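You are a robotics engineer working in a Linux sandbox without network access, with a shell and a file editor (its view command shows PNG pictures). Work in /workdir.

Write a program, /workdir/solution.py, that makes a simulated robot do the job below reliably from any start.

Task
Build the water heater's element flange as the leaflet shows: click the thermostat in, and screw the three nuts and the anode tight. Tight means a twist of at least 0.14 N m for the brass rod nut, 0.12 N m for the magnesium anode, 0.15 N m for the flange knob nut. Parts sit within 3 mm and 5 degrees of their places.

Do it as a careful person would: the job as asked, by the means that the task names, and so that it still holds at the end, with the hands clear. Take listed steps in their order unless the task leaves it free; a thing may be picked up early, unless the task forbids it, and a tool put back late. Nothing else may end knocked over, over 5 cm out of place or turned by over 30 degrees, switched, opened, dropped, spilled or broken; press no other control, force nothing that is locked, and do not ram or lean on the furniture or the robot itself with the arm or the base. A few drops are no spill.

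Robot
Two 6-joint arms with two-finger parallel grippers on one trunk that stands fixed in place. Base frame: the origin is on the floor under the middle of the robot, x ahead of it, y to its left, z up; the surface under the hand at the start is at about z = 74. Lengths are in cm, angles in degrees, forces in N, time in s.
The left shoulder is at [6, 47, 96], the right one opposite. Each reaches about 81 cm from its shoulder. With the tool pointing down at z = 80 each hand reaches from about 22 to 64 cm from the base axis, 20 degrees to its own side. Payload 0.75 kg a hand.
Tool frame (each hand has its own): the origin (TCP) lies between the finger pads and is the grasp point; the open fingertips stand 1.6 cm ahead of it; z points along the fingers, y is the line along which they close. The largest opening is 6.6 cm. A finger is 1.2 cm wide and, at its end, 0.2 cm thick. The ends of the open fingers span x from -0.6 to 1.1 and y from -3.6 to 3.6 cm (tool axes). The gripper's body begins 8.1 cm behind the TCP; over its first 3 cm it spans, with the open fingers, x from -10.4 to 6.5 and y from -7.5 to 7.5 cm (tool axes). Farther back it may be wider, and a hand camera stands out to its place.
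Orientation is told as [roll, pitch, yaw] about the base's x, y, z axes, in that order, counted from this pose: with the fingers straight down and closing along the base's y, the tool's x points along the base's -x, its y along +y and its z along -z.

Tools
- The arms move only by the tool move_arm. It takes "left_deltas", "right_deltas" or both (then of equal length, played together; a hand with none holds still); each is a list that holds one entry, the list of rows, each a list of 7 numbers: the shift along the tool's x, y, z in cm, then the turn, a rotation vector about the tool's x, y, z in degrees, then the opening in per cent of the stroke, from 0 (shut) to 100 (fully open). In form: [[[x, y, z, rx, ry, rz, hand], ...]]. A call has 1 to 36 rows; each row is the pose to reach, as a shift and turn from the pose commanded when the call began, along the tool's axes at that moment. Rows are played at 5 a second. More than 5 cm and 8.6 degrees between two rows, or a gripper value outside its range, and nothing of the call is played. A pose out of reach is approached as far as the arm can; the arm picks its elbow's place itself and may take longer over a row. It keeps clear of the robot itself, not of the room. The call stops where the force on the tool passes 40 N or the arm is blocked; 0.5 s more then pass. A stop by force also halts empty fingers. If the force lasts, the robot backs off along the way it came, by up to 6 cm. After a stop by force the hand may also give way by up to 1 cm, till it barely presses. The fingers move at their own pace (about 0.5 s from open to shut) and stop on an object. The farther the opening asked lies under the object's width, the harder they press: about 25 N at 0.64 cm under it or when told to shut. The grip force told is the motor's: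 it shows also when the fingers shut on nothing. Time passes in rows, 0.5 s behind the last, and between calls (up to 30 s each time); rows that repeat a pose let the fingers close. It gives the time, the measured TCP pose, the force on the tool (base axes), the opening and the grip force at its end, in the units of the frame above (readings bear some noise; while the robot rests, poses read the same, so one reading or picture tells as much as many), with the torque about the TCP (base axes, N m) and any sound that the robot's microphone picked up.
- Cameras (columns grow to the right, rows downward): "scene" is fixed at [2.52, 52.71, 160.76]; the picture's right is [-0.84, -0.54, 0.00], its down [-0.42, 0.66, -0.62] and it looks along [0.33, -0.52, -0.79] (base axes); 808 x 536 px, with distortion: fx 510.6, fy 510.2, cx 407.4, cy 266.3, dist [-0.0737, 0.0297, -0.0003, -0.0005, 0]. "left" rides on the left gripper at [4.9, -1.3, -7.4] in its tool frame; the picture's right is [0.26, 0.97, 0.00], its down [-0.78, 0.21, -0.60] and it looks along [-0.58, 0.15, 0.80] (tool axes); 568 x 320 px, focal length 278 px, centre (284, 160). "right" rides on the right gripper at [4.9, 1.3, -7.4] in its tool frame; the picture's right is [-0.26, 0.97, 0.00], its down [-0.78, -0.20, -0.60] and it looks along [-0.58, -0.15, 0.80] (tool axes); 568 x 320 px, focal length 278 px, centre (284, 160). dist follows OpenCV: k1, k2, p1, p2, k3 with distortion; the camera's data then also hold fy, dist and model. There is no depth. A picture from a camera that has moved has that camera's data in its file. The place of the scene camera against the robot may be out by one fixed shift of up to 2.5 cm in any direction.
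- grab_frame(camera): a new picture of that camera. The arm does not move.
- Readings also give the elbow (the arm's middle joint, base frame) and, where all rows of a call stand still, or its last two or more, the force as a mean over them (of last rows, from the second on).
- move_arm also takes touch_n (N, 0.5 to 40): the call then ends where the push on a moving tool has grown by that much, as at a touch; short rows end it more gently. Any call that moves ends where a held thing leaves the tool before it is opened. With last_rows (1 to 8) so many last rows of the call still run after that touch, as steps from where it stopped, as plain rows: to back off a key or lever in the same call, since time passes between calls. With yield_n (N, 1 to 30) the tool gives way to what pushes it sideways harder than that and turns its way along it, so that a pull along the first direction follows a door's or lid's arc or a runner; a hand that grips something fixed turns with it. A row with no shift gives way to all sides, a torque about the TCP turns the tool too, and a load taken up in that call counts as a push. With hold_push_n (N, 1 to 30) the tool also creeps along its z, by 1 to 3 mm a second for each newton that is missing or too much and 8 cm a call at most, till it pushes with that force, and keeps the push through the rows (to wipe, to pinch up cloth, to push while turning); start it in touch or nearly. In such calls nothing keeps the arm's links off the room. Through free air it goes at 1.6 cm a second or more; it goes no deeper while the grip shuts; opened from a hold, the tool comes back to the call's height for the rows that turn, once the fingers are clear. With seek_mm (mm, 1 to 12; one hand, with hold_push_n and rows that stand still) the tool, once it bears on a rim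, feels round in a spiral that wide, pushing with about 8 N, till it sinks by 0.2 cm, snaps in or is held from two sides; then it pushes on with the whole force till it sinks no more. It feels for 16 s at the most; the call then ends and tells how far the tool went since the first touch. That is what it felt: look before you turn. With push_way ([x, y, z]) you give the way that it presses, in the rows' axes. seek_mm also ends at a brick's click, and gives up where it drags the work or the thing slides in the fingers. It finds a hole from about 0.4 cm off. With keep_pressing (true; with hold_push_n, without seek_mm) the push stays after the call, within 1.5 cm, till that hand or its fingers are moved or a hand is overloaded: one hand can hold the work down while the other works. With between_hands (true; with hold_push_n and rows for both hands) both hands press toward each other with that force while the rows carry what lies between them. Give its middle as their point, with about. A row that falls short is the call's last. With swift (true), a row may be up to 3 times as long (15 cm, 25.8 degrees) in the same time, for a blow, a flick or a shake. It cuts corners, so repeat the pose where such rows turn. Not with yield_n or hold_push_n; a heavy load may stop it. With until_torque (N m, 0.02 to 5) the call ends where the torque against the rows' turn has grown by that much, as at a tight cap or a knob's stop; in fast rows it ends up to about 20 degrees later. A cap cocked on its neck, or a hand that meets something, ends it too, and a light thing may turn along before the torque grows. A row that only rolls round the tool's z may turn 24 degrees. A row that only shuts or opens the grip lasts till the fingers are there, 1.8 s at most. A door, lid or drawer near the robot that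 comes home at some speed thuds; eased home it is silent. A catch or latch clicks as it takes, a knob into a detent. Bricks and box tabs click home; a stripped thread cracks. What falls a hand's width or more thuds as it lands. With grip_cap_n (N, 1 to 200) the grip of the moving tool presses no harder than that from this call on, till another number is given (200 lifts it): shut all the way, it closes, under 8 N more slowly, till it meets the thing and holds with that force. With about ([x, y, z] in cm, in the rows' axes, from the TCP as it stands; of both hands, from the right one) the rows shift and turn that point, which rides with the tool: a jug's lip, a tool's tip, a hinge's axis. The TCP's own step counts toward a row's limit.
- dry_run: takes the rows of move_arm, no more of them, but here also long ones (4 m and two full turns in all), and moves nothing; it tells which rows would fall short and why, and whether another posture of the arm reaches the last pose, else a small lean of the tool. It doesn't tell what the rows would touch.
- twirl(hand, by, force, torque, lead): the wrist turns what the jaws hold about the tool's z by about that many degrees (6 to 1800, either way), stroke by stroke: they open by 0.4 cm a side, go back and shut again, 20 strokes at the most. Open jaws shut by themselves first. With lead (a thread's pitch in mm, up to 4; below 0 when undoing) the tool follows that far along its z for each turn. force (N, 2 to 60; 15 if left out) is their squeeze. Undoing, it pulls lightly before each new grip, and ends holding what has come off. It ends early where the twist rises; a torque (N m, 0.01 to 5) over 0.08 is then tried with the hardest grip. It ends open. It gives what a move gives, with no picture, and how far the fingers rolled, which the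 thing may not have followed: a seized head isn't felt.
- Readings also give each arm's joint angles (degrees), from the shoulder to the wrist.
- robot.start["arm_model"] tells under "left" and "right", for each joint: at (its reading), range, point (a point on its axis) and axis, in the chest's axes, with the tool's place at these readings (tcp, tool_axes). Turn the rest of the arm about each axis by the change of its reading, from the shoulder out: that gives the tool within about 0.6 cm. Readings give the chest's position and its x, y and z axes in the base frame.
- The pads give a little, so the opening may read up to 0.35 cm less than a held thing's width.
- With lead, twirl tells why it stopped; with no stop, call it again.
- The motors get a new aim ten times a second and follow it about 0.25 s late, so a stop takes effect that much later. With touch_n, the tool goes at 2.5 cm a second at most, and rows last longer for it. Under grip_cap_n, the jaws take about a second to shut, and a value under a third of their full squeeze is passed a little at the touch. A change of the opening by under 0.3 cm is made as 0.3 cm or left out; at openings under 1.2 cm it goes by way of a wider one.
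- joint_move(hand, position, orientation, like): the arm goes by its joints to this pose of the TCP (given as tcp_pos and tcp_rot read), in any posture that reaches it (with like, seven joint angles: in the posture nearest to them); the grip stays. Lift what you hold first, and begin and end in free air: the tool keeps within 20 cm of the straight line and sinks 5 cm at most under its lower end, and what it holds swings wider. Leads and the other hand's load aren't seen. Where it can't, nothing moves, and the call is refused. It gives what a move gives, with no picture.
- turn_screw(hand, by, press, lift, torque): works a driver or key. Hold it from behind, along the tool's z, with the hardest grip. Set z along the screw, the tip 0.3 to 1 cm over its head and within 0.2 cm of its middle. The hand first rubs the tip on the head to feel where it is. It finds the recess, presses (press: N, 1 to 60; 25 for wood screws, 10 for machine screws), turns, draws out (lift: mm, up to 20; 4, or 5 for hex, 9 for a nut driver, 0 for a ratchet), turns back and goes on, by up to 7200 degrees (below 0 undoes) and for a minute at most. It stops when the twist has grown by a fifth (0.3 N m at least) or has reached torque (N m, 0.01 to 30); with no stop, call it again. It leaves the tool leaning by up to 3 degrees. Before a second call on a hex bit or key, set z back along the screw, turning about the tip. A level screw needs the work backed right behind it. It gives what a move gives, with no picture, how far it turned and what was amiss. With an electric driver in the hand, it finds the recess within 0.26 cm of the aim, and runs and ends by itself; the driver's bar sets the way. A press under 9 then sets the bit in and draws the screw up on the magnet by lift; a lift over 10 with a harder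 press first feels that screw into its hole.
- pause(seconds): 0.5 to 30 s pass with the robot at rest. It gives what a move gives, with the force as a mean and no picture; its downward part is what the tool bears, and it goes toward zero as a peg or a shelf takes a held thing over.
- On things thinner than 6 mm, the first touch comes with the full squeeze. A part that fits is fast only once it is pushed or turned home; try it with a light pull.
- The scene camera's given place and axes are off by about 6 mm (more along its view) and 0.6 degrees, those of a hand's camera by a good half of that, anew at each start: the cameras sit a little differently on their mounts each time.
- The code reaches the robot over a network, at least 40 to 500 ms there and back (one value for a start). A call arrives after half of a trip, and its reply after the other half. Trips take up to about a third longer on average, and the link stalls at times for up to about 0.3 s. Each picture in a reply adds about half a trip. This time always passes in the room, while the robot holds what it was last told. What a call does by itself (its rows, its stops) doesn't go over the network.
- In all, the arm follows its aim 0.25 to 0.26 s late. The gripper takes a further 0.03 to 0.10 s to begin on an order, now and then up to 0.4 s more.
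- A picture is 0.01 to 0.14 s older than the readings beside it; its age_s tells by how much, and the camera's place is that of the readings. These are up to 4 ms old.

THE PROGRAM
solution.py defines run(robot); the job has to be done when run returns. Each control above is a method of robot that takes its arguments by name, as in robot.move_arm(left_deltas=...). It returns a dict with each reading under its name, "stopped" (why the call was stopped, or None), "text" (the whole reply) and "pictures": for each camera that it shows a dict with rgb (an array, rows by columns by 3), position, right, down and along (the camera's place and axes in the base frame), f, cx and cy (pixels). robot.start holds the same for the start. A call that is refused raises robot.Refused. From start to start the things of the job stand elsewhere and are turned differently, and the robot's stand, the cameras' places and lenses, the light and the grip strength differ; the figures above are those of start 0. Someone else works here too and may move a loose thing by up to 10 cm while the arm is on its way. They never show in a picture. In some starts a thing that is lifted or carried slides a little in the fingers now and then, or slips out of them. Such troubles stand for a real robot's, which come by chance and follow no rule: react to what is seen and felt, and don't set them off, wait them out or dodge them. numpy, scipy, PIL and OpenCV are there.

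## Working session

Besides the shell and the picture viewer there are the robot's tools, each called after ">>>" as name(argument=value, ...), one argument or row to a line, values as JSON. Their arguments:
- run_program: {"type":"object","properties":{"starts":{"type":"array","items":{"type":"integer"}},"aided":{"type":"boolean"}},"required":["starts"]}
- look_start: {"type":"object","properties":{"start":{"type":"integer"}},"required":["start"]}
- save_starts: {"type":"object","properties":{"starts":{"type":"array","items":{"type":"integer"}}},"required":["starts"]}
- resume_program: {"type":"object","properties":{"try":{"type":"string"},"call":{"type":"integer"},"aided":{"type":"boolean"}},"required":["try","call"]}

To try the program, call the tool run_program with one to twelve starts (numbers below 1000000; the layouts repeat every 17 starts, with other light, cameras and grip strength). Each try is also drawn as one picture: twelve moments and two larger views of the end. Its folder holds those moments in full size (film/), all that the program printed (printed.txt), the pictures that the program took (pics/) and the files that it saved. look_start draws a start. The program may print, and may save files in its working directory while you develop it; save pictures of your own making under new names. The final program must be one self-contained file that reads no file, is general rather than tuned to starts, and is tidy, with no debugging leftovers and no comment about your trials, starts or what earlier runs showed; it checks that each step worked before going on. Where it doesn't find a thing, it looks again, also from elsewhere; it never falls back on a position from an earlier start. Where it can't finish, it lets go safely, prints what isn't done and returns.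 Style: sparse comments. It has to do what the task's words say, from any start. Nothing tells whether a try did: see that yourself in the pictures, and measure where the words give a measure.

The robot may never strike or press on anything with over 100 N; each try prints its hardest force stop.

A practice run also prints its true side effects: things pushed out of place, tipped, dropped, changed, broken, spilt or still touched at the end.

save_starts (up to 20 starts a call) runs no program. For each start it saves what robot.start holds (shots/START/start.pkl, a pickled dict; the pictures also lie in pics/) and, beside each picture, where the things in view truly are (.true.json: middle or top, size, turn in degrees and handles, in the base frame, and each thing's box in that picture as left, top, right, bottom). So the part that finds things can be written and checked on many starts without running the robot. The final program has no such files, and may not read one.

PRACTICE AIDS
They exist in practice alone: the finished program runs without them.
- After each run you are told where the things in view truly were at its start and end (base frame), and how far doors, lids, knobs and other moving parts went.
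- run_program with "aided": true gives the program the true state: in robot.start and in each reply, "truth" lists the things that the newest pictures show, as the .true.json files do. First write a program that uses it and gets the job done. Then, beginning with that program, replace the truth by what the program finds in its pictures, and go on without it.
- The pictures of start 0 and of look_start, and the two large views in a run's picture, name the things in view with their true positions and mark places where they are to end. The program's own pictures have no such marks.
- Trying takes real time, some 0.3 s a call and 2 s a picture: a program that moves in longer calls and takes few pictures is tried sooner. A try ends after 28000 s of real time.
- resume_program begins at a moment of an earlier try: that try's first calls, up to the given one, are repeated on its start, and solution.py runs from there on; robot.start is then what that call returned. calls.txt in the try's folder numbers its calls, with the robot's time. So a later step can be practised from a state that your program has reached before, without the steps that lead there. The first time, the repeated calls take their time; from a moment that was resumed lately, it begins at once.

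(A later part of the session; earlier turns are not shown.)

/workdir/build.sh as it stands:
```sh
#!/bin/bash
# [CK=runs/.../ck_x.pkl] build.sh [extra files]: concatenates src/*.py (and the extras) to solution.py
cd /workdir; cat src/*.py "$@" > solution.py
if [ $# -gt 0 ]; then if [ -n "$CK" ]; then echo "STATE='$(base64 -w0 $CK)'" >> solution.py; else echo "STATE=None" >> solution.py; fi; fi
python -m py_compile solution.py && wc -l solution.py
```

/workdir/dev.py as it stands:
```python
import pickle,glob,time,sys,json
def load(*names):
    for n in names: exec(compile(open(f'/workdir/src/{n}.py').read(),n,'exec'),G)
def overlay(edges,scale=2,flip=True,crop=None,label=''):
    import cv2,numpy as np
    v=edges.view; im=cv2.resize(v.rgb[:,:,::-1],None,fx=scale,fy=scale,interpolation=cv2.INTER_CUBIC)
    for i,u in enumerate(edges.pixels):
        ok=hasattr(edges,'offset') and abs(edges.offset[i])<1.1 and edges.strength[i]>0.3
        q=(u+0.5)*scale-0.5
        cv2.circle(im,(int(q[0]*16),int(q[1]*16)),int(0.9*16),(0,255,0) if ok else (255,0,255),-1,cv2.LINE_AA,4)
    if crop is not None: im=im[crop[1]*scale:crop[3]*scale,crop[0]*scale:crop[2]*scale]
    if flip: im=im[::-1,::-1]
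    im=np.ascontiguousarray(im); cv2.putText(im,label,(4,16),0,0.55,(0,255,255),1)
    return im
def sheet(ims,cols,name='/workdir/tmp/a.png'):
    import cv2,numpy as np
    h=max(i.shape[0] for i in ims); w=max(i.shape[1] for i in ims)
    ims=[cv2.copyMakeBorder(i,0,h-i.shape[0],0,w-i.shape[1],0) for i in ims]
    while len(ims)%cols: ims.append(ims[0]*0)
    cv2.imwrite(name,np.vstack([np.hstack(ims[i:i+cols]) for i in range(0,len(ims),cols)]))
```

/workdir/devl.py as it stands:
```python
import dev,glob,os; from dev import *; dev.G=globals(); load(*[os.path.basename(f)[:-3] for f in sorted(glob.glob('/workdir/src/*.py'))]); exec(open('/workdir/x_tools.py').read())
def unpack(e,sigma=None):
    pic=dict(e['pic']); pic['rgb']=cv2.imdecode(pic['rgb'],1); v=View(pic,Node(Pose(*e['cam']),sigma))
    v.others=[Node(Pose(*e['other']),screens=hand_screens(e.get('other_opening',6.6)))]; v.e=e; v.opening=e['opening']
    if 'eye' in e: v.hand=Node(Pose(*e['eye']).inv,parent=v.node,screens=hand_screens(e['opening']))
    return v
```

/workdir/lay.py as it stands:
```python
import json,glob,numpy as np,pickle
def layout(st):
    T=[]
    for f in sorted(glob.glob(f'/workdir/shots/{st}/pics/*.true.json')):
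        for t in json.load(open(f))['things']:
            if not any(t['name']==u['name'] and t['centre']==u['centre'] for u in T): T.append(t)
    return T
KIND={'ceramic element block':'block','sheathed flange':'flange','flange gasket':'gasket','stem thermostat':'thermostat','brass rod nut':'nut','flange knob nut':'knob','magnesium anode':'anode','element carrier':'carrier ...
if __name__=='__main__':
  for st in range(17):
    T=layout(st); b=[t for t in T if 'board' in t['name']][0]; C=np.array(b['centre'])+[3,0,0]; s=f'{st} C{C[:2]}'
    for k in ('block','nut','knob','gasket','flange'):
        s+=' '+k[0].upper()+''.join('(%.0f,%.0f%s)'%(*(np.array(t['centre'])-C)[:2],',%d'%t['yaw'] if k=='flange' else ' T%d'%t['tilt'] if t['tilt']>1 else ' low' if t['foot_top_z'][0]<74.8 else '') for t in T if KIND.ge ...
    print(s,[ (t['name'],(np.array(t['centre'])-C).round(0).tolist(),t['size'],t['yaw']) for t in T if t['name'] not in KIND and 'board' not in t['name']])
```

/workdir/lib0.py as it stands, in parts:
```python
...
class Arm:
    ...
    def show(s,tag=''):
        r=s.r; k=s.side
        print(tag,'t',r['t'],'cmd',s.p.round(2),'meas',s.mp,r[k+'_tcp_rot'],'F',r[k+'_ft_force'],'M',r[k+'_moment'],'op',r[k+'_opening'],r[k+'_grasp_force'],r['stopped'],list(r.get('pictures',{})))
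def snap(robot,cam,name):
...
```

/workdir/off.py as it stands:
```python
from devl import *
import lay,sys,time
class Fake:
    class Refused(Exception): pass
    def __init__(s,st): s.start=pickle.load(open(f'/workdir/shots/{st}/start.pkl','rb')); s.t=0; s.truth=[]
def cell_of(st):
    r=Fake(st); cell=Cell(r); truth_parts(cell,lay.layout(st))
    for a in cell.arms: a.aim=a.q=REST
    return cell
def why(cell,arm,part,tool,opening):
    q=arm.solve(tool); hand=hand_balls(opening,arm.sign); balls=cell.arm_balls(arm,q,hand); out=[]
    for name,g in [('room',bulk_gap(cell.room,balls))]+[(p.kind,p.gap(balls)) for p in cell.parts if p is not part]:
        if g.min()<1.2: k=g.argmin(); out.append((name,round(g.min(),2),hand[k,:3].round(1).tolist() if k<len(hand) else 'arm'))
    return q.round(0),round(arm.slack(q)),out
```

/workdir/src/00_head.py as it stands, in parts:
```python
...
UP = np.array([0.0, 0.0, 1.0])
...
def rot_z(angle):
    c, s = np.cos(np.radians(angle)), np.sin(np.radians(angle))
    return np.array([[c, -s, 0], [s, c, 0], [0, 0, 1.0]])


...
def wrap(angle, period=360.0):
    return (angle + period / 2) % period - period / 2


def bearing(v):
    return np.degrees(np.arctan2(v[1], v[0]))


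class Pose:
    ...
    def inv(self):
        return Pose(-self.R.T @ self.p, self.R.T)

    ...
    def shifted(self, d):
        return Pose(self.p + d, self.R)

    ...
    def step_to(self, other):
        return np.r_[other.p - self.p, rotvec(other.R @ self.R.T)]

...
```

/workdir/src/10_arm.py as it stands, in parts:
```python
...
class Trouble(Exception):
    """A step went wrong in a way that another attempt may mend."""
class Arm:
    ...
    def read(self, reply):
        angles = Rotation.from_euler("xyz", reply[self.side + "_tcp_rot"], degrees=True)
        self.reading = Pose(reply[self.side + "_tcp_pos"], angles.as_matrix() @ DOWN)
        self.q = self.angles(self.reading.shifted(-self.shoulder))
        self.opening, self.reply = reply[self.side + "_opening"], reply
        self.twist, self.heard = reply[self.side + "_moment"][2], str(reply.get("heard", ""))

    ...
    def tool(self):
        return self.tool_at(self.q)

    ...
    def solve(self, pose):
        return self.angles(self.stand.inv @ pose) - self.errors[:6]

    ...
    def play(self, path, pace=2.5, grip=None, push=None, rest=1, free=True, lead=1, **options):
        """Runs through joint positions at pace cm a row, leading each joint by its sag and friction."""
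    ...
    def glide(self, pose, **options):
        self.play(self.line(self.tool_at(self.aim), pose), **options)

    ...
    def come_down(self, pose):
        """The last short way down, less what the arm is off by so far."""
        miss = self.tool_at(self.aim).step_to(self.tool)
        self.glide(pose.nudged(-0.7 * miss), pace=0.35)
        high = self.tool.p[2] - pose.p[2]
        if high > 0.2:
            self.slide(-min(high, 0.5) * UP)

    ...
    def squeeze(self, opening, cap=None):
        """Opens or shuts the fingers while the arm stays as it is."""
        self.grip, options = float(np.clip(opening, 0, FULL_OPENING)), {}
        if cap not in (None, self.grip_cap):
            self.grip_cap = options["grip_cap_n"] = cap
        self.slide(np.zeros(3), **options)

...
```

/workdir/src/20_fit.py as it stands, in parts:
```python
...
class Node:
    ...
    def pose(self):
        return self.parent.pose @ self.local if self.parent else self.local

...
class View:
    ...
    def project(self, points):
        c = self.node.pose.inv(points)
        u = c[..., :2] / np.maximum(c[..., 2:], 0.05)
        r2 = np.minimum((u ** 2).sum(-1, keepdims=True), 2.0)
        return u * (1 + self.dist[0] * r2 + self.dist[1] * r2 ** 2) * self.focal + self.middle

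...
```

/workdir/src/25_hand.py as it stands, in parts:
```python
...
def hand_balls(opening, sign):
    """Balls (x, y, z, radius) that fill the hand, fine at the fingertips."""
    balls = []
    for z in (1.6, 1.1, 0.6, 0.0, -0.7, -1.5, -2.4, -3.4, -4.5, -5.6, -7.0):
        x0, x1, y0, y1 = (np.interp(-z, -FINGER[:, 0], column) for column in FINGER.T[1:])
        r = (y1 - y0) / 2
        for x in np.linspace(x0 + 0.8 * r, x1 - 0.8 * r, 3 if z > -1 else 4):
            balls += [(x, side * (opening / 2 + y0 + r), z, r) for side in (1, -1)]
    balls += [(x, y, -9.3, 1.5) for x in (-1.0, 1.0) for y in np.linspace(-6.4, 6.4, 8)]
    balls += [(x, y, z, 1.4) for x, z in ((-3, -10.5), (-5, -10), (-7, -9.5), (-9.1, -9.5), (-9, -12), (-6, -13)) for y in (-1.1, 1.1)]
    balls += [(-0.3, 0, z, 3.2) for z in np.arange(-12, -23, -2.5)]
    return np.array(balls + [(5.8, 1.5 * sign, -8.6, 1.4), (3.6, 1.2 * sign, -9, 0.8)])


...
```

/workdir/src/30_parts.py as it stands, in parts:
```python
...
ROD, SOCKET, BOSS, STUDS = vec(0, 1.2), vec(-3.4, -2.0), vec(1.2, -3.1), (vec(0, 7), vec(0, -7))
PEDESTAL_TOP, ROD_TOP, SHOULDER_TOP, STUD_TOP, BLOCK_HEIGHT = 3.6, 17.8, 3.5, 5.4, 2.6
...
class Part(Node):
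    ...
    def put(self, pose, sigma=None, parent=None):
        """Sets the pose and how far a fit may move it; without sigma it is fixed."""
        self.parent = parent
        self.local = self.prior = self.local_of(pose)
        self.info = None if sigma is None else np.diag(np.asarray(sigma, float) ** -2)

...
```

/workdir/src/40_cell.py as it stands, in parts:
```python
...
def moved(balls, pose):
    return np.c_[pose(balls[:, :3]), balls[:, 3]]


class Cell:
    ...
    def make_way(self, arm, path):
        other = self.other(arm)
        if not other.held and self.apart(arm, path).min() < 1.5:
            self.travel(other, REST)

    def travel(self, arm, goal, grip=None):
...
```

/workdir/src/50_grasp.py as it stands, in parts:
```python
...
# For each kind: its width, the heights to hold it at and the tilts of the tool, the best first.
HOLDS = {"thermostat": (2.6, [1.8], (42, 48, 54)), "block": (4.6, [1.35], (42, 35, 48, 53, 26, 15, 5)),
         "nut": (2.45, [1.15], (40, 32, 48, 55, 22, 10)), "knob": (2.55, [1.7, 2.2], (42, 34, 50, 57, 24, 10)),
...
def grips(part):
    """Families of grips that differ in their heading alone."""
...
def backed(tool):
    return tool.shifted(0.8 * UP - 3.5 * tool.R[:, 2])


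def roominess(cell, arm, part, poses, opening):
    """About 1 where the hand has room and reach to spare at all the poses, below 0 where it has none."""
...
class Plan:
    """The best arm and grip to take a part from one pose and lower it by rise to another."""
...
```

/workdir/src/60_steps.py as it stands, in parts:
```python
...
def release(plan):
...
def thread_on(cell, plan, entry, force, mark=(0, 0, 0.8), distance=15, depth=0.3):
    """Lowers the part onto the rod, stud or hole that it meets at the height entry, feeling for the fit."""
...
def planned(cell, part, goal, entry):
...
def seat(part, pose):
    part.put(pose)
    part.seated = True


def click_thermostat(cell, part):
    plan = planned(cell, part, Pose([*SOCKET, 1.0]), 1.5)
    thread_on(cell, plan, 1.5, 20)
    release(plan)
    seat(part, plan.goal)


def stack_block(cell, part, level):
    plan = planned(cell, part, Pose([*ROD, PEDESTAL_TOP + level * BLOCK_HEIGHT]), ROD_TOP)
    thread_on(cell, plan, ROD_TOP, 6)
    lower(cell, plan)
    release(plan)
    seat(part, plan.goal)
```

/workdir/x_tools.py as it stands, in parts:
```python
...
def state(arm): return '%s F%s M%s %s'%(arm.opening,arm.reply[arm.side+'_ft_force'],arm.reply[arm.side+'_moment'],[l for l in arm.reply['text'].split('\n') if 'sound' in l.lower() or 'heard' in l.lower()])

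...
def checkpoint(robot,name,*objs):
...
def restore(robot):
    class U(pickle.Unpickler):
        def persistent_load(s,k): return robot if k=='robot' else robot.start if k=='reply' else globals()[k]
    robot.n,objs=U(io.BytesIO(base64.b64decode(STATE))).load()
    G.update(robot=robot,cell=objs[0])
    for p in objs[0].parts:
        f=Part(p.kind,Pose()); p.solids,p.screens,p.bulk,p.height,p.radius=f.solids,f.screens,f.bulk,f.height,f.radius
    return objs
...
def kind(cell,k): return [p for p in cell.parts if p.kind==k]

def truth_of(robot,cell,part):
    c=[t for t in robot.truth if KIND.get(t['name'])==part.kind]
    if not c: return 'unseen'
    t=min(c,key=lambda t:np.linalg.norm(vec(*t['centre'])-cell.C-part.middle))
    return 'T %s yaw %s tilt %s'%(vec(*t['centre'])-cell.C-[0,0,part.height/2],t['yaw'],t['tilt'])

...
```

>>> resume_program(
  try="021_start0",
  call=29,
  aided=true,
)

```text
start 0: the program ran to its end; ended at 178 s after 89 calls; force stops 0; side effects: none; picture: runs/022_start0/film.png
truly, at the start (base frame, cm): ceramic element block middle [56.4, 29.4, 76.2], turned 129.0 degrees; ceramic element block middle [23.7, 3.9, 76.2], turned -37.0 degrees; ceramic element block middle [28.7, 36.1, 76.2], turned -136.0 degrees; ceramic element block middle [53.0, 20.3, 76.2], turned 147.0 degrees; ceramic element block middle [46.0, 40.2, 76.2], turned 49.0 degrees; sheathed flange middle [45.5, -19.0, 82.7], turned -90.0 degrees; flange gasket middle [32.8, -39.6, 75.5], turned -108.0 degrees; stem thermostat middle [34.5, 36.5, 81.1], turned -90.0 degrees; brass rod nut middle [45.9, 28.6, 75.6], turned 14.0 degrees; flange knob nut middle [24.8, -14.8, 76.1], turned 125.0 degrees; flange knob nut middle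 [32.5, -25.7, 76.1], turned -97.0 degrees; magnesium anode middle [50.5, -33.5, 84.2], turned -90.0 degrees; element carrier middle [43.5, 2.5, 83.8], turned -90.0 degrees; heater flange work board middle [40.5, 2.5, 76.7], turned -90.0 degrees
truly, at the end (base frame, cm): ceramic element block middle [56.4, 29.4, 76.2], turned 129.0 degrees; ceramic element block middle [23.7, 3.9, 76.2], turned -37.0 degrees; ceramic element block middle [28.7, 36.1, 76.2], turned -136.0 degrees; ceramic element block middle [53.0, 20.3, 76.2], turned 146.0 degrees; ceramic element block middle [46.0, 40.2, 76.2], turned 49.0 degrees; sheathed flange middle [45.5, -19.0, 82.7], turned -90.0 degrees; flange gasket middle [32.8, -39.6, 75.5], turned -108.0 degrees; stem thermostat middle [34.5, 36.5, 81.1], turned -90.0 degrees; brass rod nut middle [45.9, 28.6, 75.6], turned 14.0 degrees; flange knob nut middle [24.8, -14.8, 76.1], turned 125.0 degrees; flange knob nut middle [32.5, -25.7, 76.1], turned -97.0 degrees; magnesium anode middle [50.5, -33.5, 84.2], turned -90.0 degrees; element carrier middle [43.5, 2.5, 83.8], turned -90.0 degrees; heater flange work board middle [40.5, 2.5, 76.7], turned -90.0 degrees; element flange leaflet middle [74.3, 0.0, 87.3], turned -101.0 degrees
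-2.5 [ 0.74 -0.83  5.85] -0.55 [ -6.24   0.06 -10.41] 6.59 F[0.3, 1.1, 1.7] M[0.04, 0.11, -0.12] []
-1.2 [0.62 0.17 4.91] 1.01 [ -7.81  -0.04 -10.33] 6.59 F[-5.5, 8.0, 14.5] M[-0.78, -0.5, -0.02] []
0 [0.09 1.45 4.44] 0.54 [-9.08  0.02 -9.8 ] 6.59 F[-5.0, 7.4, 10.2] M[-0.77, -0.42, -0.09] []
1.2 [-0.53  2.63  4.28] -0.02 [-10.09   0.03  -9.12] 6.59 F[-1.5, 0.6, 1.5] M[0.01, 0.08, -0.12] []
2.4 [-0.96  3.53  4.26] -0.04 [-10.86   0.14  -8.48] 6.59 F[-0.4, 0.7, 2.7] M[-0.05, 0.04, -0.13] []
```

```bash
cd /workdir; cat > t5.py <<'E'
from devl import *
ims=[]
for e in pickle.load(open('runs/022_start0/views.pkl','rb')):
    v=unpack(e); im=cv2.resize(v.rgb[:,:,::-1],None,fx=2,fy=2,interpolation=cv2.INTER_CUBIC); im=(255*(im/255.)**0.6).astype(np.uint8)
    T=Pose(*e['other'])
    for b in moved(hand_balls(6.6,-1),T)[66+20:]:
        u=v.project(b[None,:3])[0]*2; r=b[3]*556/v.node.pose.inv(b[:3])[2]
        cv2.circle(im,(int(u[0]),int(u[1])),int(r),(0,255,0),1,cv2.LINE_AA)
    ims.append(np.ascontiguousarray(im[::-1,::-1]))
sheet(ims,1)
E
python t5.py
```

```text
(no output)
```

View /workdir/tmp/a.png

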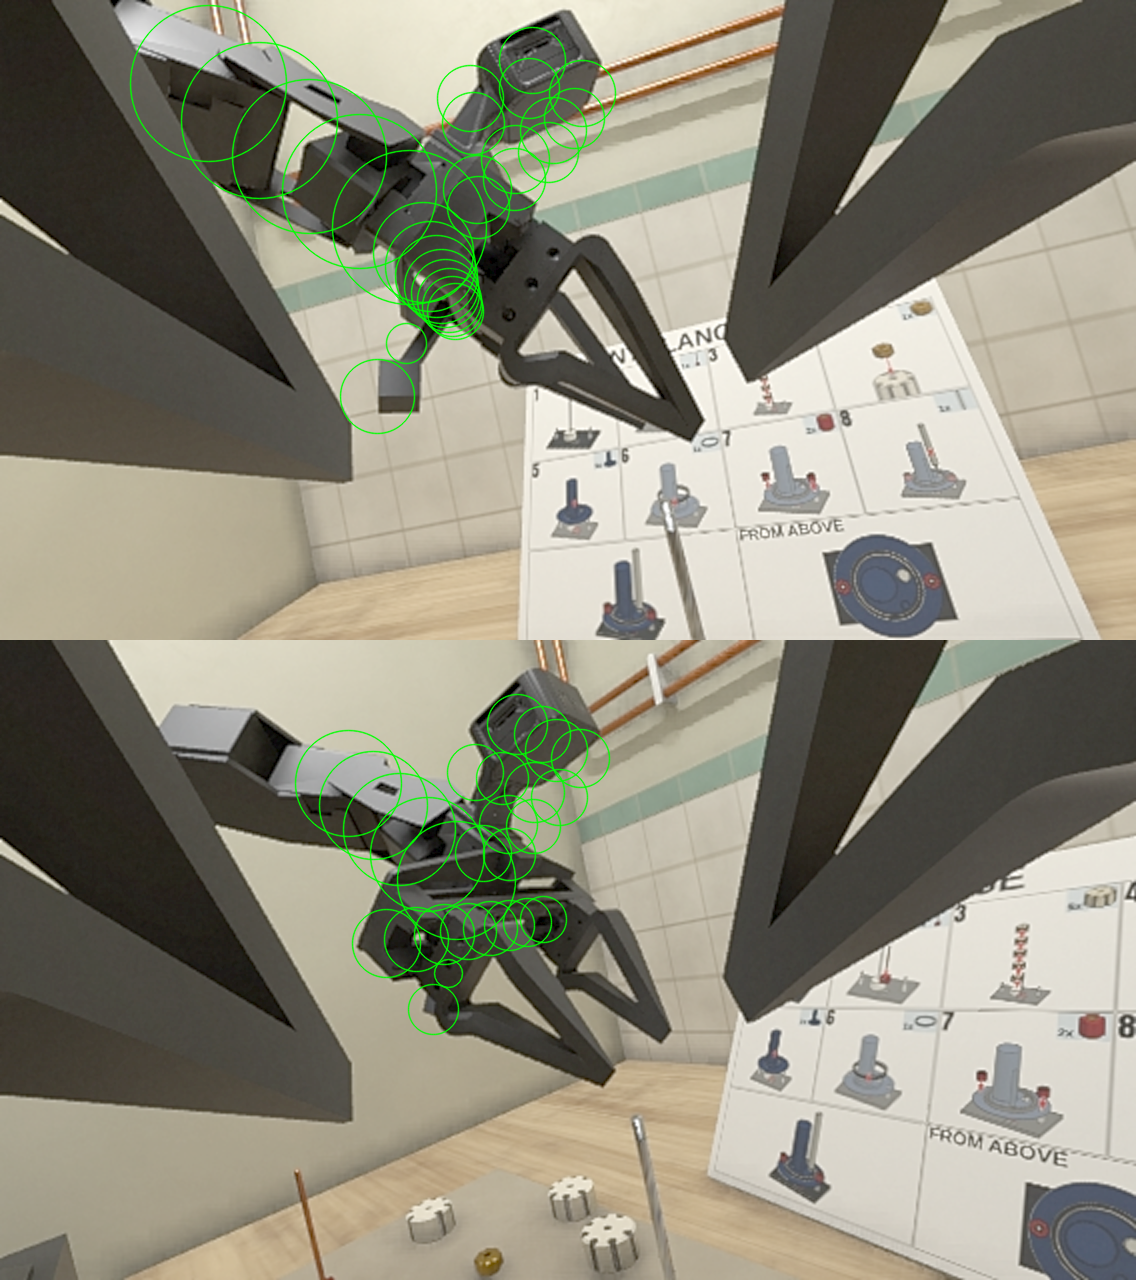

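```bash
cd /workdir; python - <<'E'
s=open('src/25_hand.py').read()
s=s.replace("""    balls += [(x, y, z, 1.4) for x, z in ((-3, -10.5), (-5, -10), (-7, -9.5), (-9.1, -9.5), (-9, -12), (-6, -13)) for y in (-1.1, 1.1)]
""","""    balls += [(-2.3, y, -9.6, 1.3) for y in np.linspace(-4.4, 4.4, 6)]
    balls += [(x, y, z, 1.4) for x, z in ((-4.8, -12.3), (-7.4, -11.9), (-9.3, -11), (-9.7, -12.6), (-7.5, -13.4)) for y in (-0.9, 0.9)]
""")
open('src/25_hand.py','w').write(s)
s=open('src/50_grasp.py').read()
s=s.replace('(2.6, [1.8], (42, 48, 54))','(2.6, [1.8], (36, 30, 43, 50, 56))')
open('src/50_grasp.py','w').write(s)
E
cat > t4.py <<'E'
from off import *
def goals(cell):
    yield kind(cell,'thermostat')[0],Pose([*SOCKET,1.0]),1.5,None
    for n,b in enumerate(sorted(kind(cell,'block'),key=lambda p:-p.pose.p[1])): yield b,Pose([*ROD,3.6+2.6*n]),ROD_TOP,None
    yield kind(cell,'nut')[0],Pose([*ROD,17.3]),ROD_TOP,Pose([*ROD,16.6])
    yield kind(cell,'flange')[0],Pose([0,0,3.5]),18,None
    yield kind(cell,'gasket')[0],Pose([0,0,4.45]),19.1,Pose([0,0,3.75])
    for k,s in zip(sorted(kind(cell,'knob'),key=lambda p:-p.pose.p[1]),STUDS): yield k,Pose([*s,4.8]),5.4,Pose([*s,3.75])
    yield kind(cell,'anode')[0],Pose([*BOSS,5.3]),5.8,None
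for st in map(int,sys.argv[1:]):
    cell=cell_of(st); t=time.time(); out=f'{st} {cell.C[:2]}'
    for part,goal,entry,final in goals(cell):
        p=Plan(cell,part,part.pose,goal,entry+2-goal.p[2])
        out+=' | %s %.2f'%(part.kind[:2],p.score)+(' %s t%d h%d'%(p.arm.side[0],p.grip.tilt,wrap(p.goal.yaw+p.grip.heading)) if p.score>-1 else '')
        part.put(final or goal)
    print(out,'%.0fs'%(time.time()-t))
E
python t4.py 0 1 2 3 4 5
```

```text
0 [43.5  2.5] | th 0.42 l t30 h0 | bl 0.88 l t42 h-110 | bl 0.73 l t35 h-80 | bl 0.89 l t42 h-80 | bl 0.89 l t42 h-80 | bl 0.89 r t42 h40 | nu 0.89 l t40 h-40 | fl 0.88 r t52 h90 | ga 0.80 r t42 h70 | kn 0.78 l t42 h-130 | kn 0.88 r t42 h20 | an 0.93 r t32 h50 5s
1 [48.5  2.5] | th 0.48 l t36 h0 | bl 0.89 l t42 h-80 | bl 0.89 l t42 h-80 | bl 0.89 l t42 h-70 | bl 0.90 l t42 h-70 | bl 0.89 r t42 h50 | nu 0.37 l t48 h-70 | fl 0.88 r t52 h70 | ga 0.83 r t48 h70 | kn 0.88 l t42 h-70 | kn 0.85 r t34 h30 | an 0.93 r t40 h50 4s
2 [43.5  2.5] | th 0.42 l t30 h0 | bl 0.83 l t42 h-110 | bl 0.69 l t35 h-80 | bl 0.88 l t42 h-80 | bl 0.89 l t42 h-80 | bl 0.89 r t42 h40 | nu 0.89 l t40 h-40 | fl 0.63 r t60 h100 | ga 0.85 r t48 h80 | kn 0.89 l t42 h-130 | kn 0.80 r t34 h80 | an 0.93 r t32 h50 5s
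3 [53.5  2.5] | th 0.39 l t36 h0 | bl 0.88 l t42 h-70 | bl 0.90 l t42 h-70 | bl 0.89 l t42 h-60 | bl 0.81 l t42 h-60 | bl 0.89 l t42 h-40 | nu 0.89 l t40 h-40 | fl 0.75 r t60 h70 | ga 0.49 r t53 h70 | kn 0.77 l t42 h-70 | kn -1.00 | an 0.96 r t40 h40 5s
4 [53.5 -2.5] | th -1.00 | bl 0.87 l t42 h-60 | bl 0.89 l t42 h-60 | bl 0.88 l t42 h-50 | bl 0.89 l t42 h-50 | bl 0.89 r t42 h40 | nu 0.89 l t40 h-50 | fl 0.89 r t52 h20 | ga 0.74 r t48 h70 | kn 0.90 l t34 h-40 | kn 0.89 r t42 h70 | an 0.95 r t40 h40 4s
5 [48.5  2.5] | th 0.48 l t36 h0 | bl 0.88 l t42 h-80 | bl 0.89 l t42 h-80 | bl 0.88 l t42 h-70 | bl 0.91 r t35 h50 | bl 0.47 l t42 h-60 | nu 0.85 l t32 h-50 | fl 0.88 r t52 h70 | ga 0.83 r t48 h70 | kn 0.89 l t42 h-70 | kn 0.89 r t42 h80 | an 0.93 r t40 h50 5s
```

```bash
cd /workdir; cat >> src/60_steps.py <<'E'


class Strokes:
    """The arm and grips with the longest free swing round a part on its thread."""

    def __init__(self, cell, part, seat):
        self.cell, self.part, self.axis, best = cell, part, seat.p, 0
        for arm, family in itertools.product(cell.arms, grips(part)):
            run = []
            for grip in family:
                poses = [Pose(p) @ grip.pose for p in (seat.p, np.r_[seat.p[:2], part.pose.p[2]])]
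                run = run + [grip] if roominess(cell, arm, part, poses, grip.opening) > 0.35 else []
                if min(len(run), 14) - 8 * grip.cost > best:
                    best, self.arm, self.grips = min(len(run), 14) - 8 * grip.cost, arm, run[-14:][::-1]
        if best < 2:
            raise Trouble(f"no room to turn the {part.kind}")
        self.swing = self.grips[0].heading - self.grips[-1].heading

    def pose(self, turned):
        return Pose(np.r_[self.axis[:2], self.part.pose.p[2]], rot_z(-turned)) @ self.grips[0].pose

    def path(self, start, end, step=7.5):
        n = int(np.ceil(abs(end - start) / step))
        return [self.arm.solve(self.pose(a)) for a in np.linspace(start, end, n + 1)]

    def begin(self):
        arm, pose = self.arm, self.pose(0)
        self.cell.make_way(arm, self.path(0, self.swing, 20))
        self.cell.travel(arm, arm.solve(backed(pose)), grip=self.grips[0].opening)
        arm.glide(pose.shifted(0.6 * UP), pace=1.2)
        arm.come_down(pose)
E
cat > x_all.py <<'E'
def stroke(robot,cell,S,cap,look=False,**opt):
    arm,part=S.arm,S.part; t=robot.t
    m0=S.pose(0).step_to(arm.tool)
    if cap!=arm.grip_cap: arm.grip_cap=opt['grip_cap_n']=cap
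    try: arm.play(S.path(0,S.swing),pace=4,grip=0,free=False,**opt); stop=''
    except Trouble as e: stop=str(e)[20:120]
    a=S.grips[0].heading-bearing(arm.tool.R[:,2]); m=S.pose(a).step_to(arm.tool); st=state(arm); gf=arm.reply[arm.side+'_grasp_force']; h=arm.heard
    arm.play(S.path(a,0),pace=4,grip=S.grips[0].opening)
    part.put(part.pose.shifted(-UP*0.1*a/360))
    T=''
    if look: robot.grab_frame(camera=arm.side); T=truth_of(robot,cell,part)
    print('%.1fs'%(robot.t-t),m0[:3],'a %.0f'%a,m,gf,st,h,'back %.2f'%arm.twist,'z %.2f'%part.pose.p[2],T,stop)
def main(robot):
    cell,=restore(robot)
    click_thermostat(cell,kind(cell,'thermostat')[0])
    for n,b in enumerate(sorted(kind(cell,'block'),key=lambda p:-p.pose.p[1])):
        stack_block(cell,b,n); checkpoint(robot,'b%d'%n,cell)
    nut=kind(cell,'nut')[0]
    plan=planned(cell,nut,Pose([*ROD,17.3]),ROD_TOP); thread_on(cell,plan,ROD_TOP,6); release(plan); nut.put(plan.goal)
    checkpoint(robot,'nut',cell)
    S=Strokes(cell,nut,Pose([*ROD,16.6])); print(S.arm.side,S.grips[0].heading,S.swing,S.grips[0].tilt); S.begin()
    k=0
    while nut.pose.p[2]>16.75:
        stroke(robot,cell,S,8,k%4==0); k+=1
    checkpoint(robot,'nut_low',cell,S)
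E
CK=runs/021_start0/ck_up.pkl ./build.sh x_tools.py x_all.py
```

```text
1289 solution.py
```

>>> resume_program(
  try="021_start0",
  call=29,
  aided=true,
)

```text
start 0: the program ran to its end; ended at 659 s after 228 calls; force stops 0; side effects: none; picture: runs/023_start0/film.png
truly, at the start (base frame, cm): ceramic element block middle [56.4, 29.4, 76.2], turned 129.0 degrees; ceramic element block middle [23.7, 3.9, 76.2], turned -37.0 degrees; ceramic element block middle [28.7, 36.1, 76.2], turned -136.0 degrees; ceramic element block middle [53.0, 20.3, 76.2], turned 147.0 degrees; ceramic element block middle [46.0, 40.2, 76.2], turned 49.0 degrees; sheathed flange middle [45.5, -19.0, 82.7], turned -90.0 degrees; flange gasket middle [32.8, -39.6, 75.5], turned -108.0 degrees; stem thermostat middle [34.5, 36.5, 81.1], turned -90.0 degrees; brass rod nut middle [45.9, 28.6, 75.6], turned 14.0 degrees; flange knob nut middle [24.8, -14.8, 76.1], turned 125.0 degrees; flange knob nut middle [32.5, -25.7, 76.1], turned -97.0 degrees; magnesium anode middle [50.5, -33.5, 84.2], turned -90.0 degrees; element carrier middle [43.5, 2.5, 83.8], turned -90.0 degrees; heater flange work board middle [40.5, 2.5, 76.7], turned -90.0 degrees
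truly, at the end (base frame, cm): ceramic element block middle [43.5, 3.8, 85.0], turned 13.0 degrees; ceramic element block middle [43.5, 3.9, 90.2], turned 148.0 degrees; ceramic element block middle [43.5, 3.9, 82.4], turned -85.0 degrees; ceramic element block middle [43.5, 3.8, 87.6], turned -136.0 degrees; ceramic element block middle [43.6, 3.8, 79.8], turned 72.0 degrees; sheathed flange middle [45.5, -19.0, 82.7], turned -90.0 degrees; flange gasket middle [32.8, -39.6, 75.5], turned -108.0 degrees; stem thermostat middle [40.2, 0.6, 82.2], turned -89.0 degrees; brass rod nut middle [43.6, 3.9, 92.4], turned 73.0 degrees; flange knob nut middle [24.8, -14.8, 76.1], turned 125.0 degrees; flange knob nut middle [32.5, -25.7, 76.1], turned -97.0 degrees; magnesium anode middle [50.5, -33.5, 84.2], turned -90.0 degrees; element carrier middle [43.6, 2.7, 83.8], turned -89.0 degrees; heater flange work board middle [40.5, 2.5, 76.7], turned -90.0 degrees; element flange leaflet middle [74.3, 0.0, 87.3], turned -101.0 degrees
.49]
CHECKPOINT nut call 216
left 0 130 40
11.9s [ 0.07 -0.06 -0.06] a 130 [ 0.22  0.36 -0.7   0.84  0.04  0.69] 6.6 2.3 F[-10.2, 7.6, -0.5] M[-0.09, -0.06, 0.12] []  back -0.09 z 17.26 T [ 0.1  1.4 17.2] yaw -13.0 tilt 0 
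12.5s [ 0.15  0.13 -0.1 ] a 131 [ 0.1   0.23 -0.56  0.98 -0.1   0.68] 6.5 2.27 F[-3.8, 1.9, -0.7] M[0.07, -0.04, -0.01] []  back -0.05 z 17.23  
11.8s [-0.04 -0.13 -0.04] a 130 [ 0.18  0.34 -0.67  1.06 -0.16  0.68] 7.1 2.27 F[-8.3, 5.5, -0.6] M[-0.1, -0.12, 0.13] []  back -0.08 z 17.19  
11.8s [-0.    0.04 -0.03] a 131 [ 0.24  0.4  -0.73  1.02 -0.05  0.76] 6.8 2.46 F[-9.0, 5.8, -0.2] M[-0.15, -0.1, 0.14] []  back -0.07 z 17.16  
11.8s [ 0.08  0.07 -0.  ] a 131 [ 0.19  0.32 -0.62  0.97 -0.11  0.66] 7.0 2.3 F[-9.1, 6.5, 0.0] M[-0.1, -0.09, 0.1] []  back -0.07 z 17.12 T [ 0.1  1.4 17.1] yaw -107.0 tilt 0 
12.1s [-0.1  -0.1   0.01] a 131 [ 0.21  0.34 -0.6   0.94  0.    0.74] 7.1 2.43 F[-9.6, 8.2, 0.9] M[-0.14, -0.11, 0.13] []  back -0.10 z 17.08  
11.8s [0.06 0.11 0.07] a 130 [ 0.2   0.34 -0.63  1.06 -0.16  0.69] 6.2 2.3 F[-9.6, 8.0, 0.6] M[-0.07, -0.08, 0.08] []  back -0.07 z 17.05  
11.9s [-0.06 -0.14 -0.01] a 130 [ 0.22  0.37 -0.65  0.96 -0.29  0.49] 6.7 2.46 F[-9.4, 5.6, -0.4] M[-0.12, -0.08, 0.1] []  back -0.06 z 17.01  
11.8s [0.01 0.07 0.1 ] a 130 [ 0.16  0.3  -0.54  0.93 -0.18  0.57] 5.9 2.3 F[-8.1, 5.8, 0.4] M[-0.08, -0.14, 0.11] []  back -0.07 z 16.97 T [ 0.1  1.4 17. ] yaw 164.0 tilt 0 
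12.1s [-0.05  0.07  0.06] a 131 [ 0.2   0.34 -0.59  0.82  0.01  0.65] 7.1 2.43 F[-10.2, 8.2, 0.9] M[-0.08, -0.1, 0.08] []  back -0.06 z 16.94  
11.8s [ 0.03 -0.09  0.04] a 130 [ 0.15  0.27 -0.49  0.8  -0.18  0.46] 6.7 2.3 F[-9.5, 6.7, 0.4] M[-0.04, -0.11, 0.14] []  back -0.09 z 16.90  
11.9s [0.03 0.09 0.11] a 130 [ 0.15  0.28 -0.5   0.72 -0.11  0.46] 6.8 2.43 F[-8.6, 7.2, 0.1] M[-0.04, -0.13, 0.11] []  back -0.06 z 16.87  
11.8s [ 0.04  0.03 -0.07] a 130 [ 0.13  0.27 -0.41  0.75 -0.24  0.36] 7.1 2.3 F[-7.2, 5.2, 0.6] M[-0.15, -0.13, 0.13] []  back -0.05 z 16.83 T [ 0.1  1.4 16.9] yaw 73.0 tilt 0 
12.1s [-0.18 -0.01 -0.03] a 131 [ 0.13  0.25 -0.37  0.82  0.01  0.65] 6.9 2.3 F[-8.3, 6.7, -0.3] M[-0.09, 0.0, 0.11] []  back -0.09 z 16.79  
11.7s [ 0.01  0.02 -0.05] a 130 [ 0.06  0.21 -0.43  0.6  -0.12  0.36] 7.1 2.43 F[-9.7, 7.8, -0.6] M[-0.07, -0.07, 0.14] []  back -0.03 z 16.76  
11.9s [ 0.   -0.01  0.02] a 130 [ 0.11  0.24 -0.35  0.54 -0.18  0.26] 6.5 2.3 F[-10.3, 7.4, 0.1] M[-0.03, -0.05, 0.12] []  back -0.11 z 16.72  
CHECKPOINT nut_low call 257
```

```bash
cd /workdir; cut -c1-210 runs/023_start0/printed.txt | head -90
```

```text
   0 plan thermostat 0.45 left 0 30 0.00
  63 pre (137.71 0.86) err [-0.04  0.09 -0.01] yaw -0.0/0.0 lean 0.2/0
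  69 arrive [-0.37  0.3  -0.09  0.3   0.27 -0.03]
  70 shut 2.50 [-0.39  0.16 -0.09  0.22  0.26 -0.48]
  73 held (117.98 0.87) err [ 0.04  0.12 -0.08] yaw -0.2/0.0 lean 0.7/1
  89 align (148.34 0.92) err [ 0.12  0.01 -0.07] yaw 0.1/0.0 lean 0.9/1 [ 0.01 -0.07  0.01 -0.21  0.67 -0.09] [-0.06  0.15 -0.12  0.39  0.78  0.1 ]
  95 align (158.30 0.91) err [ 0.14 -0.01 -0.11] yaw -0.1/0.0 lean 0.9/1 [-0.01 -0.01  0.03  0.    0.26 -0.21] [-0.12  0.27 -0.16  0.66  0.55 -0.09]
 102 align (158.88 0.91) err [ 0.2   0.03 -0.07] yaw -0.2/0.0 lean 0.9/1 [-0.01 -0.03  0.05 -0.11  0.47 -0.14] [ 0.02 -0.02 -0.12  0.51  0.69 -0.25]
 107 seek [ 0.07  0.01 -0.11 -0.39 -0.71 -0.35] ['chest position: [0.01, -0.0, 96.01]', 'chest axes: [[1.0, 0.0, -0.0001], [0.0, 1.0, 0.0001], [0.0001, -0.0001, 1.0]]', 'heard: snap', 'stopped in row 5 (left ha
 107 check (119.36 0.91) err [ 0.06  0.02 -0.15] yaw -0.4/0.0 lean 0.3/0 [ 0.04  0.01 -0.1  -0.13  0.23 -0.41]
 112 plan block 0.89 left 90 42 250.00
 128 pre (77.73 0.67) err [-0.09  0.05 -0.02] yaw 139.0/139.0 lean 0.1/0
 132 arrive [-0.15 -0.22  0.04  0.18  0.16 -0.04]
 133 shut 4.51 [-0.16 -0.22 -0.05  0.14  0.1   0.14]
 135 held (108.91 0.76) err [-0.16  0.04  0.02] yaw 138.7/139.0 lean 2.5/1
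 151 align (134.82 0.66) err [-0.07 -0.13 -0.02] yaw 160.0/160.0 lean 1.0/3 [-0.06 -0.2   0.03 -0.18  0.88 -0.01] [-0.19 -0.33  0.08  0.16  1.   -0.01]
 157 align (141.39 0.69) err [-0.08 -0.05 -0.08] yaw 160.0/160.0 lean 0.7/3 [-0.09 -0.2   0.03  0.03  0.19 -0.05] [-0.1  -0.24  0.02  0.5   0.52  0.01]
 162 align (146.82 0.72) err [-0.07 -0.11 -0.02] yaw 159.8/160.0 lean 0.4/3 [-0.06 -0.2   0.05 -0.23 -0.06 -0.02] [ 0.02 -0.21  0.28  0.27  0.29 -0.17]
 167 seek [-0.05 -0.03 12.89 -0.27  0.22  0.16] ['the left tool went since the first touch: [-0.05, 0.05, -1.09]', 'chest position: [0.0, 0.01, 96.01]', 'chest axes: [[1.0, 0.0, 0.0], [0.0, 1.0, 0.0], [0.0, 0.0
 167 check (135.75 0.67) err [-0.09 -0.11 -0.07] yaw 160.2/160.0 lean 4.0/7 [-0.06 -0.12 12.94  3.85 -1.09  0.18]
 174 lower [-0.01  0.01 -0.14 -0.27  0.49  0.53]
CHECKPOINT b0 call 95
 179 plan block 0.76 left -70 35 -70.00
 184 pre (75.65 0.68) err [-0.04  0.09 -0.04] yaw -46.0/-46.0 lean 0.1/0
 188 arrive [-0.12 -0.05 -0.05 -0.19  0.02  0.1 ]
 189 shut 4.45 [-0.15 -0.03 -0.06 -0.16  0.1   0.24]
 191 held (104.48 0.75) err [-0.05  0.   -0.08] yaw -46.5/-46.0 lean 0.2/0
 208 align (124.07 0.71) err [ 0.06 -0.12 -0.01] yaw 0.1/1.0 lean 1.1/1 [-0.06 -0.12  0.06  0.57  0.53  0.02] [-0.06 -0.1  -0.01  0.89  0.65  0.11]
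 221 seek [0.04 0.12 4.34 0.99 0.2  0.92] ['right_elbow: [11.49, -30.71, 121.3]', "left joints allow a turn about the tool's z of: [130.0, -220.0]", 'chest position: [0.0, -0.0, 96.01]', 'chest axes: [[1.0, 0.0
 221 check (123.26 0.78) err [ 0.02 -0.02 -0.12] yaw 0.9/2.0 lean 0.4/0 [ 0.02 -0.02  4.38  0.24  0.31  0.93]
 226 lower [-0.02  0.13  0.02  0.11  0.2   0.21]
CHECKPOINT b1 call 118
 231 plan block 0.89 left -180 42 -80.00
 238 pre (63.49 0.56) err [ 0.05  0.17 -0.05] yaw -141.0/219.0 lean 0.2/0
 241 arrive [ 0.04 -0.06  0.16 -0.36 -0.59 -0.14]
 242 shut 4.54 [ 0.01 -0.03  0.09 -0.14 -0.42 -0.27]
 244 held (95.81 0.73) err [ 0.13  0.21 -0.07] yaw -140.8/219.0 lean 0.3/1
 256 align (118.53 0.64) err [-0.07 -0.04 -0.04] yaw 100.0/100.0 lean 0.2/1 [-0.14 -0.06  0.07 -0.05 -0.12 -0.07] [-0.07 -0.04  0.26  0.04 -0.17  0.01]
 269 seek [-0.13  0.19  1.9   0.32 -0.31  0.87] ['right_elbow: [13.51, -30.0, 120.3]', "left joints allow a turn about the tool's z of: [100.0, -250.0]", 'chest position: [0.0, -0.0, 96.01]', 'chest axes: [[1.0
 269 check (114.99 0.67) err [-0.03 -0.08 -0.1 ] yaw 100.9/101.0 lean 1.0/1 [-0.04  0.01  1.9  -0.87  0.4   0.86]
 273 lower [ 0.06  0.11 -0.09  0.25  0.15  0.08]
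CHECKPOINT b2 call 140
 278 plan block 0.89 left 30 42 -80.00
 282 pre (76.03 0.67) err [ 0.01 -0.01 -0.03] yaw -123.0/237.0 lean 0.1/0
 286 arrive [ 0.24  0.03  0.19  0.1  -0.66  0.23]
 288 shut 4.54 [ 0.23  0.02  0.15  0.02 -0.57  0.37]
 290 held (91.83 0.67) err [ 0.04 -0.13 -0.04] yaw -123.2/236.0 lean 0.6/1
 301 align (110.91 0.59) err [ 0.11 -0.16 -0.04] yaw -109.9/250.0 lean 0.8/2 [ 0.01 -0.1   0.03 -0.81 -0.51  0.02] [ 0.02 -0.27  0.06 -0.71 -0.34  0.07]
 307 align (105.85 0.56) err [ 0.08 -0.12 -0.11] yaw -109.7/250.0 lean 0.2/3 [-0.02 -0.19  0.04 -0.37  0.11 -0.04] [ 0.07 -0.12 -0.01 -0.12  0.12  0.25]
 330 seek [ 0.08 -0.03 -0.16 -1.13 -0.77  4.62] ["left joints allow a turn about the tool's z of: [110.0, -240.0]", 'the left tool went since the first touch: [-0.08, -0.03, -0.12]', 'chest position: [0.0, 0.01
 330 check (109.86 0.64) err [ 0.16 -0.15 -0.04] yaw -105.4/255.0 lean 2.8/0 [ 0.1  -0.2  -0.04 -2.21 -1.65  4.6 ]
CHECKPOINT b3 call 166
 335 plan block 0.89 left 150 42 290.00
 345 pre (71.53 0.63) err [-0.11  0.01 -0.01] yaw 53.0/53.0 lean 0.1/0
 349 arrive [-0.07 -0.09 -0.02 -0.24 -0.19 -0.03]
 350 shut 4.54 [-0.08 -0.14 -0.05 -0.39 -0.04  0.04]
 352 held (95.18 0.68) err [-0.18  0.05 -0.01] yaw 52.6/52.0 lean 1.3/1
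 367 align (129.84 0.71) err [ 0.13 -0.16 -0.09] yaw 140.1/140.0 lean 1.0/1 [ 0.11 -0.21 -0.02  0.09 -1.22  0.01] [ 0.15 -0.06 -0.09  0.07 -0.95  0.11]
 374 align (130.97 0.70) err [ 0.17 -0.13 -0.08] yaw 140.3/140.0 lean 0.5/2 [ 0.03 -0.16  0.03 -0.11 -0.58  0.04] [-0.02 -0.13  0.02  0.02 -0.47  0.31]
 395 seek [ 0.23  0.1  -0.17 -0.72 -1.5   1.18] ["left joints allow a turn about the tool's z of: [120.0, -230.0]", 'the left tool went since the first touch: [0.04, 0.11, -0.04]', 'chest position: [-0.01, 0.01
 395 check (119.92 0.69) err [ 0.01 -0.06 -0.04] yaw 141.2/141.0 lean 1.9/0 [ 0.11 -0.01 -0.04 -1.93  0.12  1.18]
CHECKPOINT b4 call 193
 401 plan nut 0.89 left 120 40 -50.00
 407 pre (31.26 0.54) err [ 0.02  0.05 -0.01] yaw 104.0/104.0 lean 0.1/0
 411 arrive [-0.12  0.    0.13 -0.01  0.32 -0.1 ]
 412 shut 2.24 [-0.01 -0.    0.1   0.    0.2  -0.04]
 414 held (40.82 0.64) err [-0.05 -0.04 -0.08] yaw 103.8/108.0 lean 0.8/1
 432 align (56.44 0.66) err [ 0.12  0.03 -0.06] yaw -170.0/195.0 lean 1.1/1 [-0.   -0.04  0.05 -0.88 -0.59  0.05] [ 0.02  0.02 -0.06 -1.04 -0.33  0.02]
 451 seek [ 0.03  0.28 -0.13 -2.46 -1.6  -0.47] ["left joints allow a turn about the tool's z of: [170.0, -180.0]", 'the left tool went since the first touch: [-0.05, 0.1, 0.0]', 'chest position: [0.02, -0.02, 
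 451 check (49.05 0.59) err [ 0.06 -0.01 -0.05] yaw -170.5/196.0 lean 3.0/0 [ 0.08  0.16 -0.05 -2.52 -1.62 -0.49]
CHECKPOINT nut call 216
left 0 130 40
11.9s [ 0.07 -0.06 -0.06] a 130 [ 0.22  0.36 -0.7   0.84  0.04  0.69] 6.6 2.3 F[-10.2, 7.6, -0.5] M[-0.09, -0.06, 0.12] []  back -0.09 z 17.26 T [ 0.1  1.4 17.2] yaw -13.0 tilt 0 
12.5s [ 0.15  0.13 -0.1 ] a 131 [ 0.1   0.23 -0.56  0.98 -0.1   0.68] 6.5 2.27 F[-3.8, 1.9, -0.7] M[0.07, -0.04, -0.01] []  back -0.05 z 17.23  
11.8s [-0.04 -0.13 -0.04] a 130 [ 0.18  0.34 -0.67  1.06 -0.16  0.68] 7.1 2.27 F[-8.3, 5.5, -0.6] M[-0.1, -0.12, 0.13] []  back -0.08 z 17.19  
11.8s [-0.    0.04 -0.03] a 131 [ 0.24  0.4  -0.73  1.02 -0.05  0.76] 6.8 2.46 F[-9.0, 5.8, -0.2] M[-0.15, -0.1, 0.14] []  back -0.07 z 17.16  
11.8s [ 0.08  0.07 -0.  ] a 131 [ 0.19  0.32 -0.62  0.97 -0.11  0.66] 7.0 2.3 F[-9.1, 6.5, 0.0] M[-0.1, -0.09, 0.1] []  back -0.07 z 17.12 T [ 0.1  1.4 17.1] yaw -107.0 tilt 0 
12.1s [-0.1  -0.1   0.01] a 131 [ 0.21  0.34 -0.6   0.94  0.    0.74] 7.1 2.43 F[-9.6, 8.2, 0.9] M[-0.14, -0.11, 0.13] []  back -0.10 z 17.08  
11.8s [0.06 0.11 0.07] a 130 [ 0.2   0.34 -0.63  1.06 -0.16  0.69] 6.2 2.3 F[-9.6, 8.0, 0.6] M[-0.07, -0.08, 0.08] []  back -0.07 z 17.05  
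11.9s [-0.06 -0.14 -0.01] a 130 [ 0.22  0.37 -0.65  0.96 -0.29  0.49] 6.7 2.46 F[-9.4, 5.6, -0.4] M[-0.12, -0.08, 0.1] []  back -0.06 z 17.01  
11.8s [0.01 0.07 0.1 ] a 130 [ 0.16  0.3  -0.54  0.93 -0.18  0.57] 5.9 2.3 F[-8.1, 5.8, 0.4] M[-0.08, -0.14, 0.11] []  back -0.07 z 16.97 T [ 0.1  1.4 17. ] yaw 164.0 tilt 0 
12.1s [-0.05  0.07  0.06] a 131 [ 0.2   0.34 -0.59  0.82  0.01  0.65] 7.1 2.43 F[-10.2, 8.2, 0.9] M[-0.08, -0.1, 0.08] []  back -0.06 z 16.94  
11.8s [ 0.03 -0.09  0.04] a 130 [ 0.15  0.27 -0.49  0.8  -0.18  0.46] 6.7 2.3 F[-9.5, 6.7, 0.4] M[-0.04, -0.11, 0.14] []  back -0.09 z 16.90  
11.9s [0.03 0.09 0.11] a 130 [ 0.15  0.28 -0.5   0.72 -0.11  0.46] 6.8 2.43 F[-8.6, 7.2, 0.1] M[-0.04, -0.13, 0.11] []  back -0.06 z 16.87  
11.8s [ 0.04  0.03 -0.07] a 130 [ 0.13  0.27 -0.41  0.75 -0.24  0.36] 7.1 2.3 F[-7.2, 5.2, 0.6] M[-0.15, -0.13, 0.13] []  back -0.05 z 16.83 T [ 0.1  1.4 16.9] yaw 73.0 tilt 0 
12.1s [-0.18 -0.01 -0.03] a 131 [ 0.13  0.25 -0.37  0.82  0.01  0.65] 6.9 2.3 F[-8.3, 6.7, -0.3] M[-0.09, 0.0, 0.11] []  back -0.09 z 16.79  
11.7s [ 0.01  0.02 -0.05] a 130 [ 0.06  0.21 -0.43  0.6  -0.12  0.36] 7.1 2.43 F[-9.7, 7.8, -0.6] M[-0.07, -0.07, 0.14] []  back -0.03 z 16.76  
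11.9s [ 0.   -0.01  0.02] a 130 [ 0.11  0.24 -0.35  0.54 -0.18  0.26] 6.5 2.3 F[-10.3, 7.4, 0.1] M[-0.03, -0.05, 0.12] []  back -0.11 z 16.72  
CHECKPOINT nut_low call 257
```

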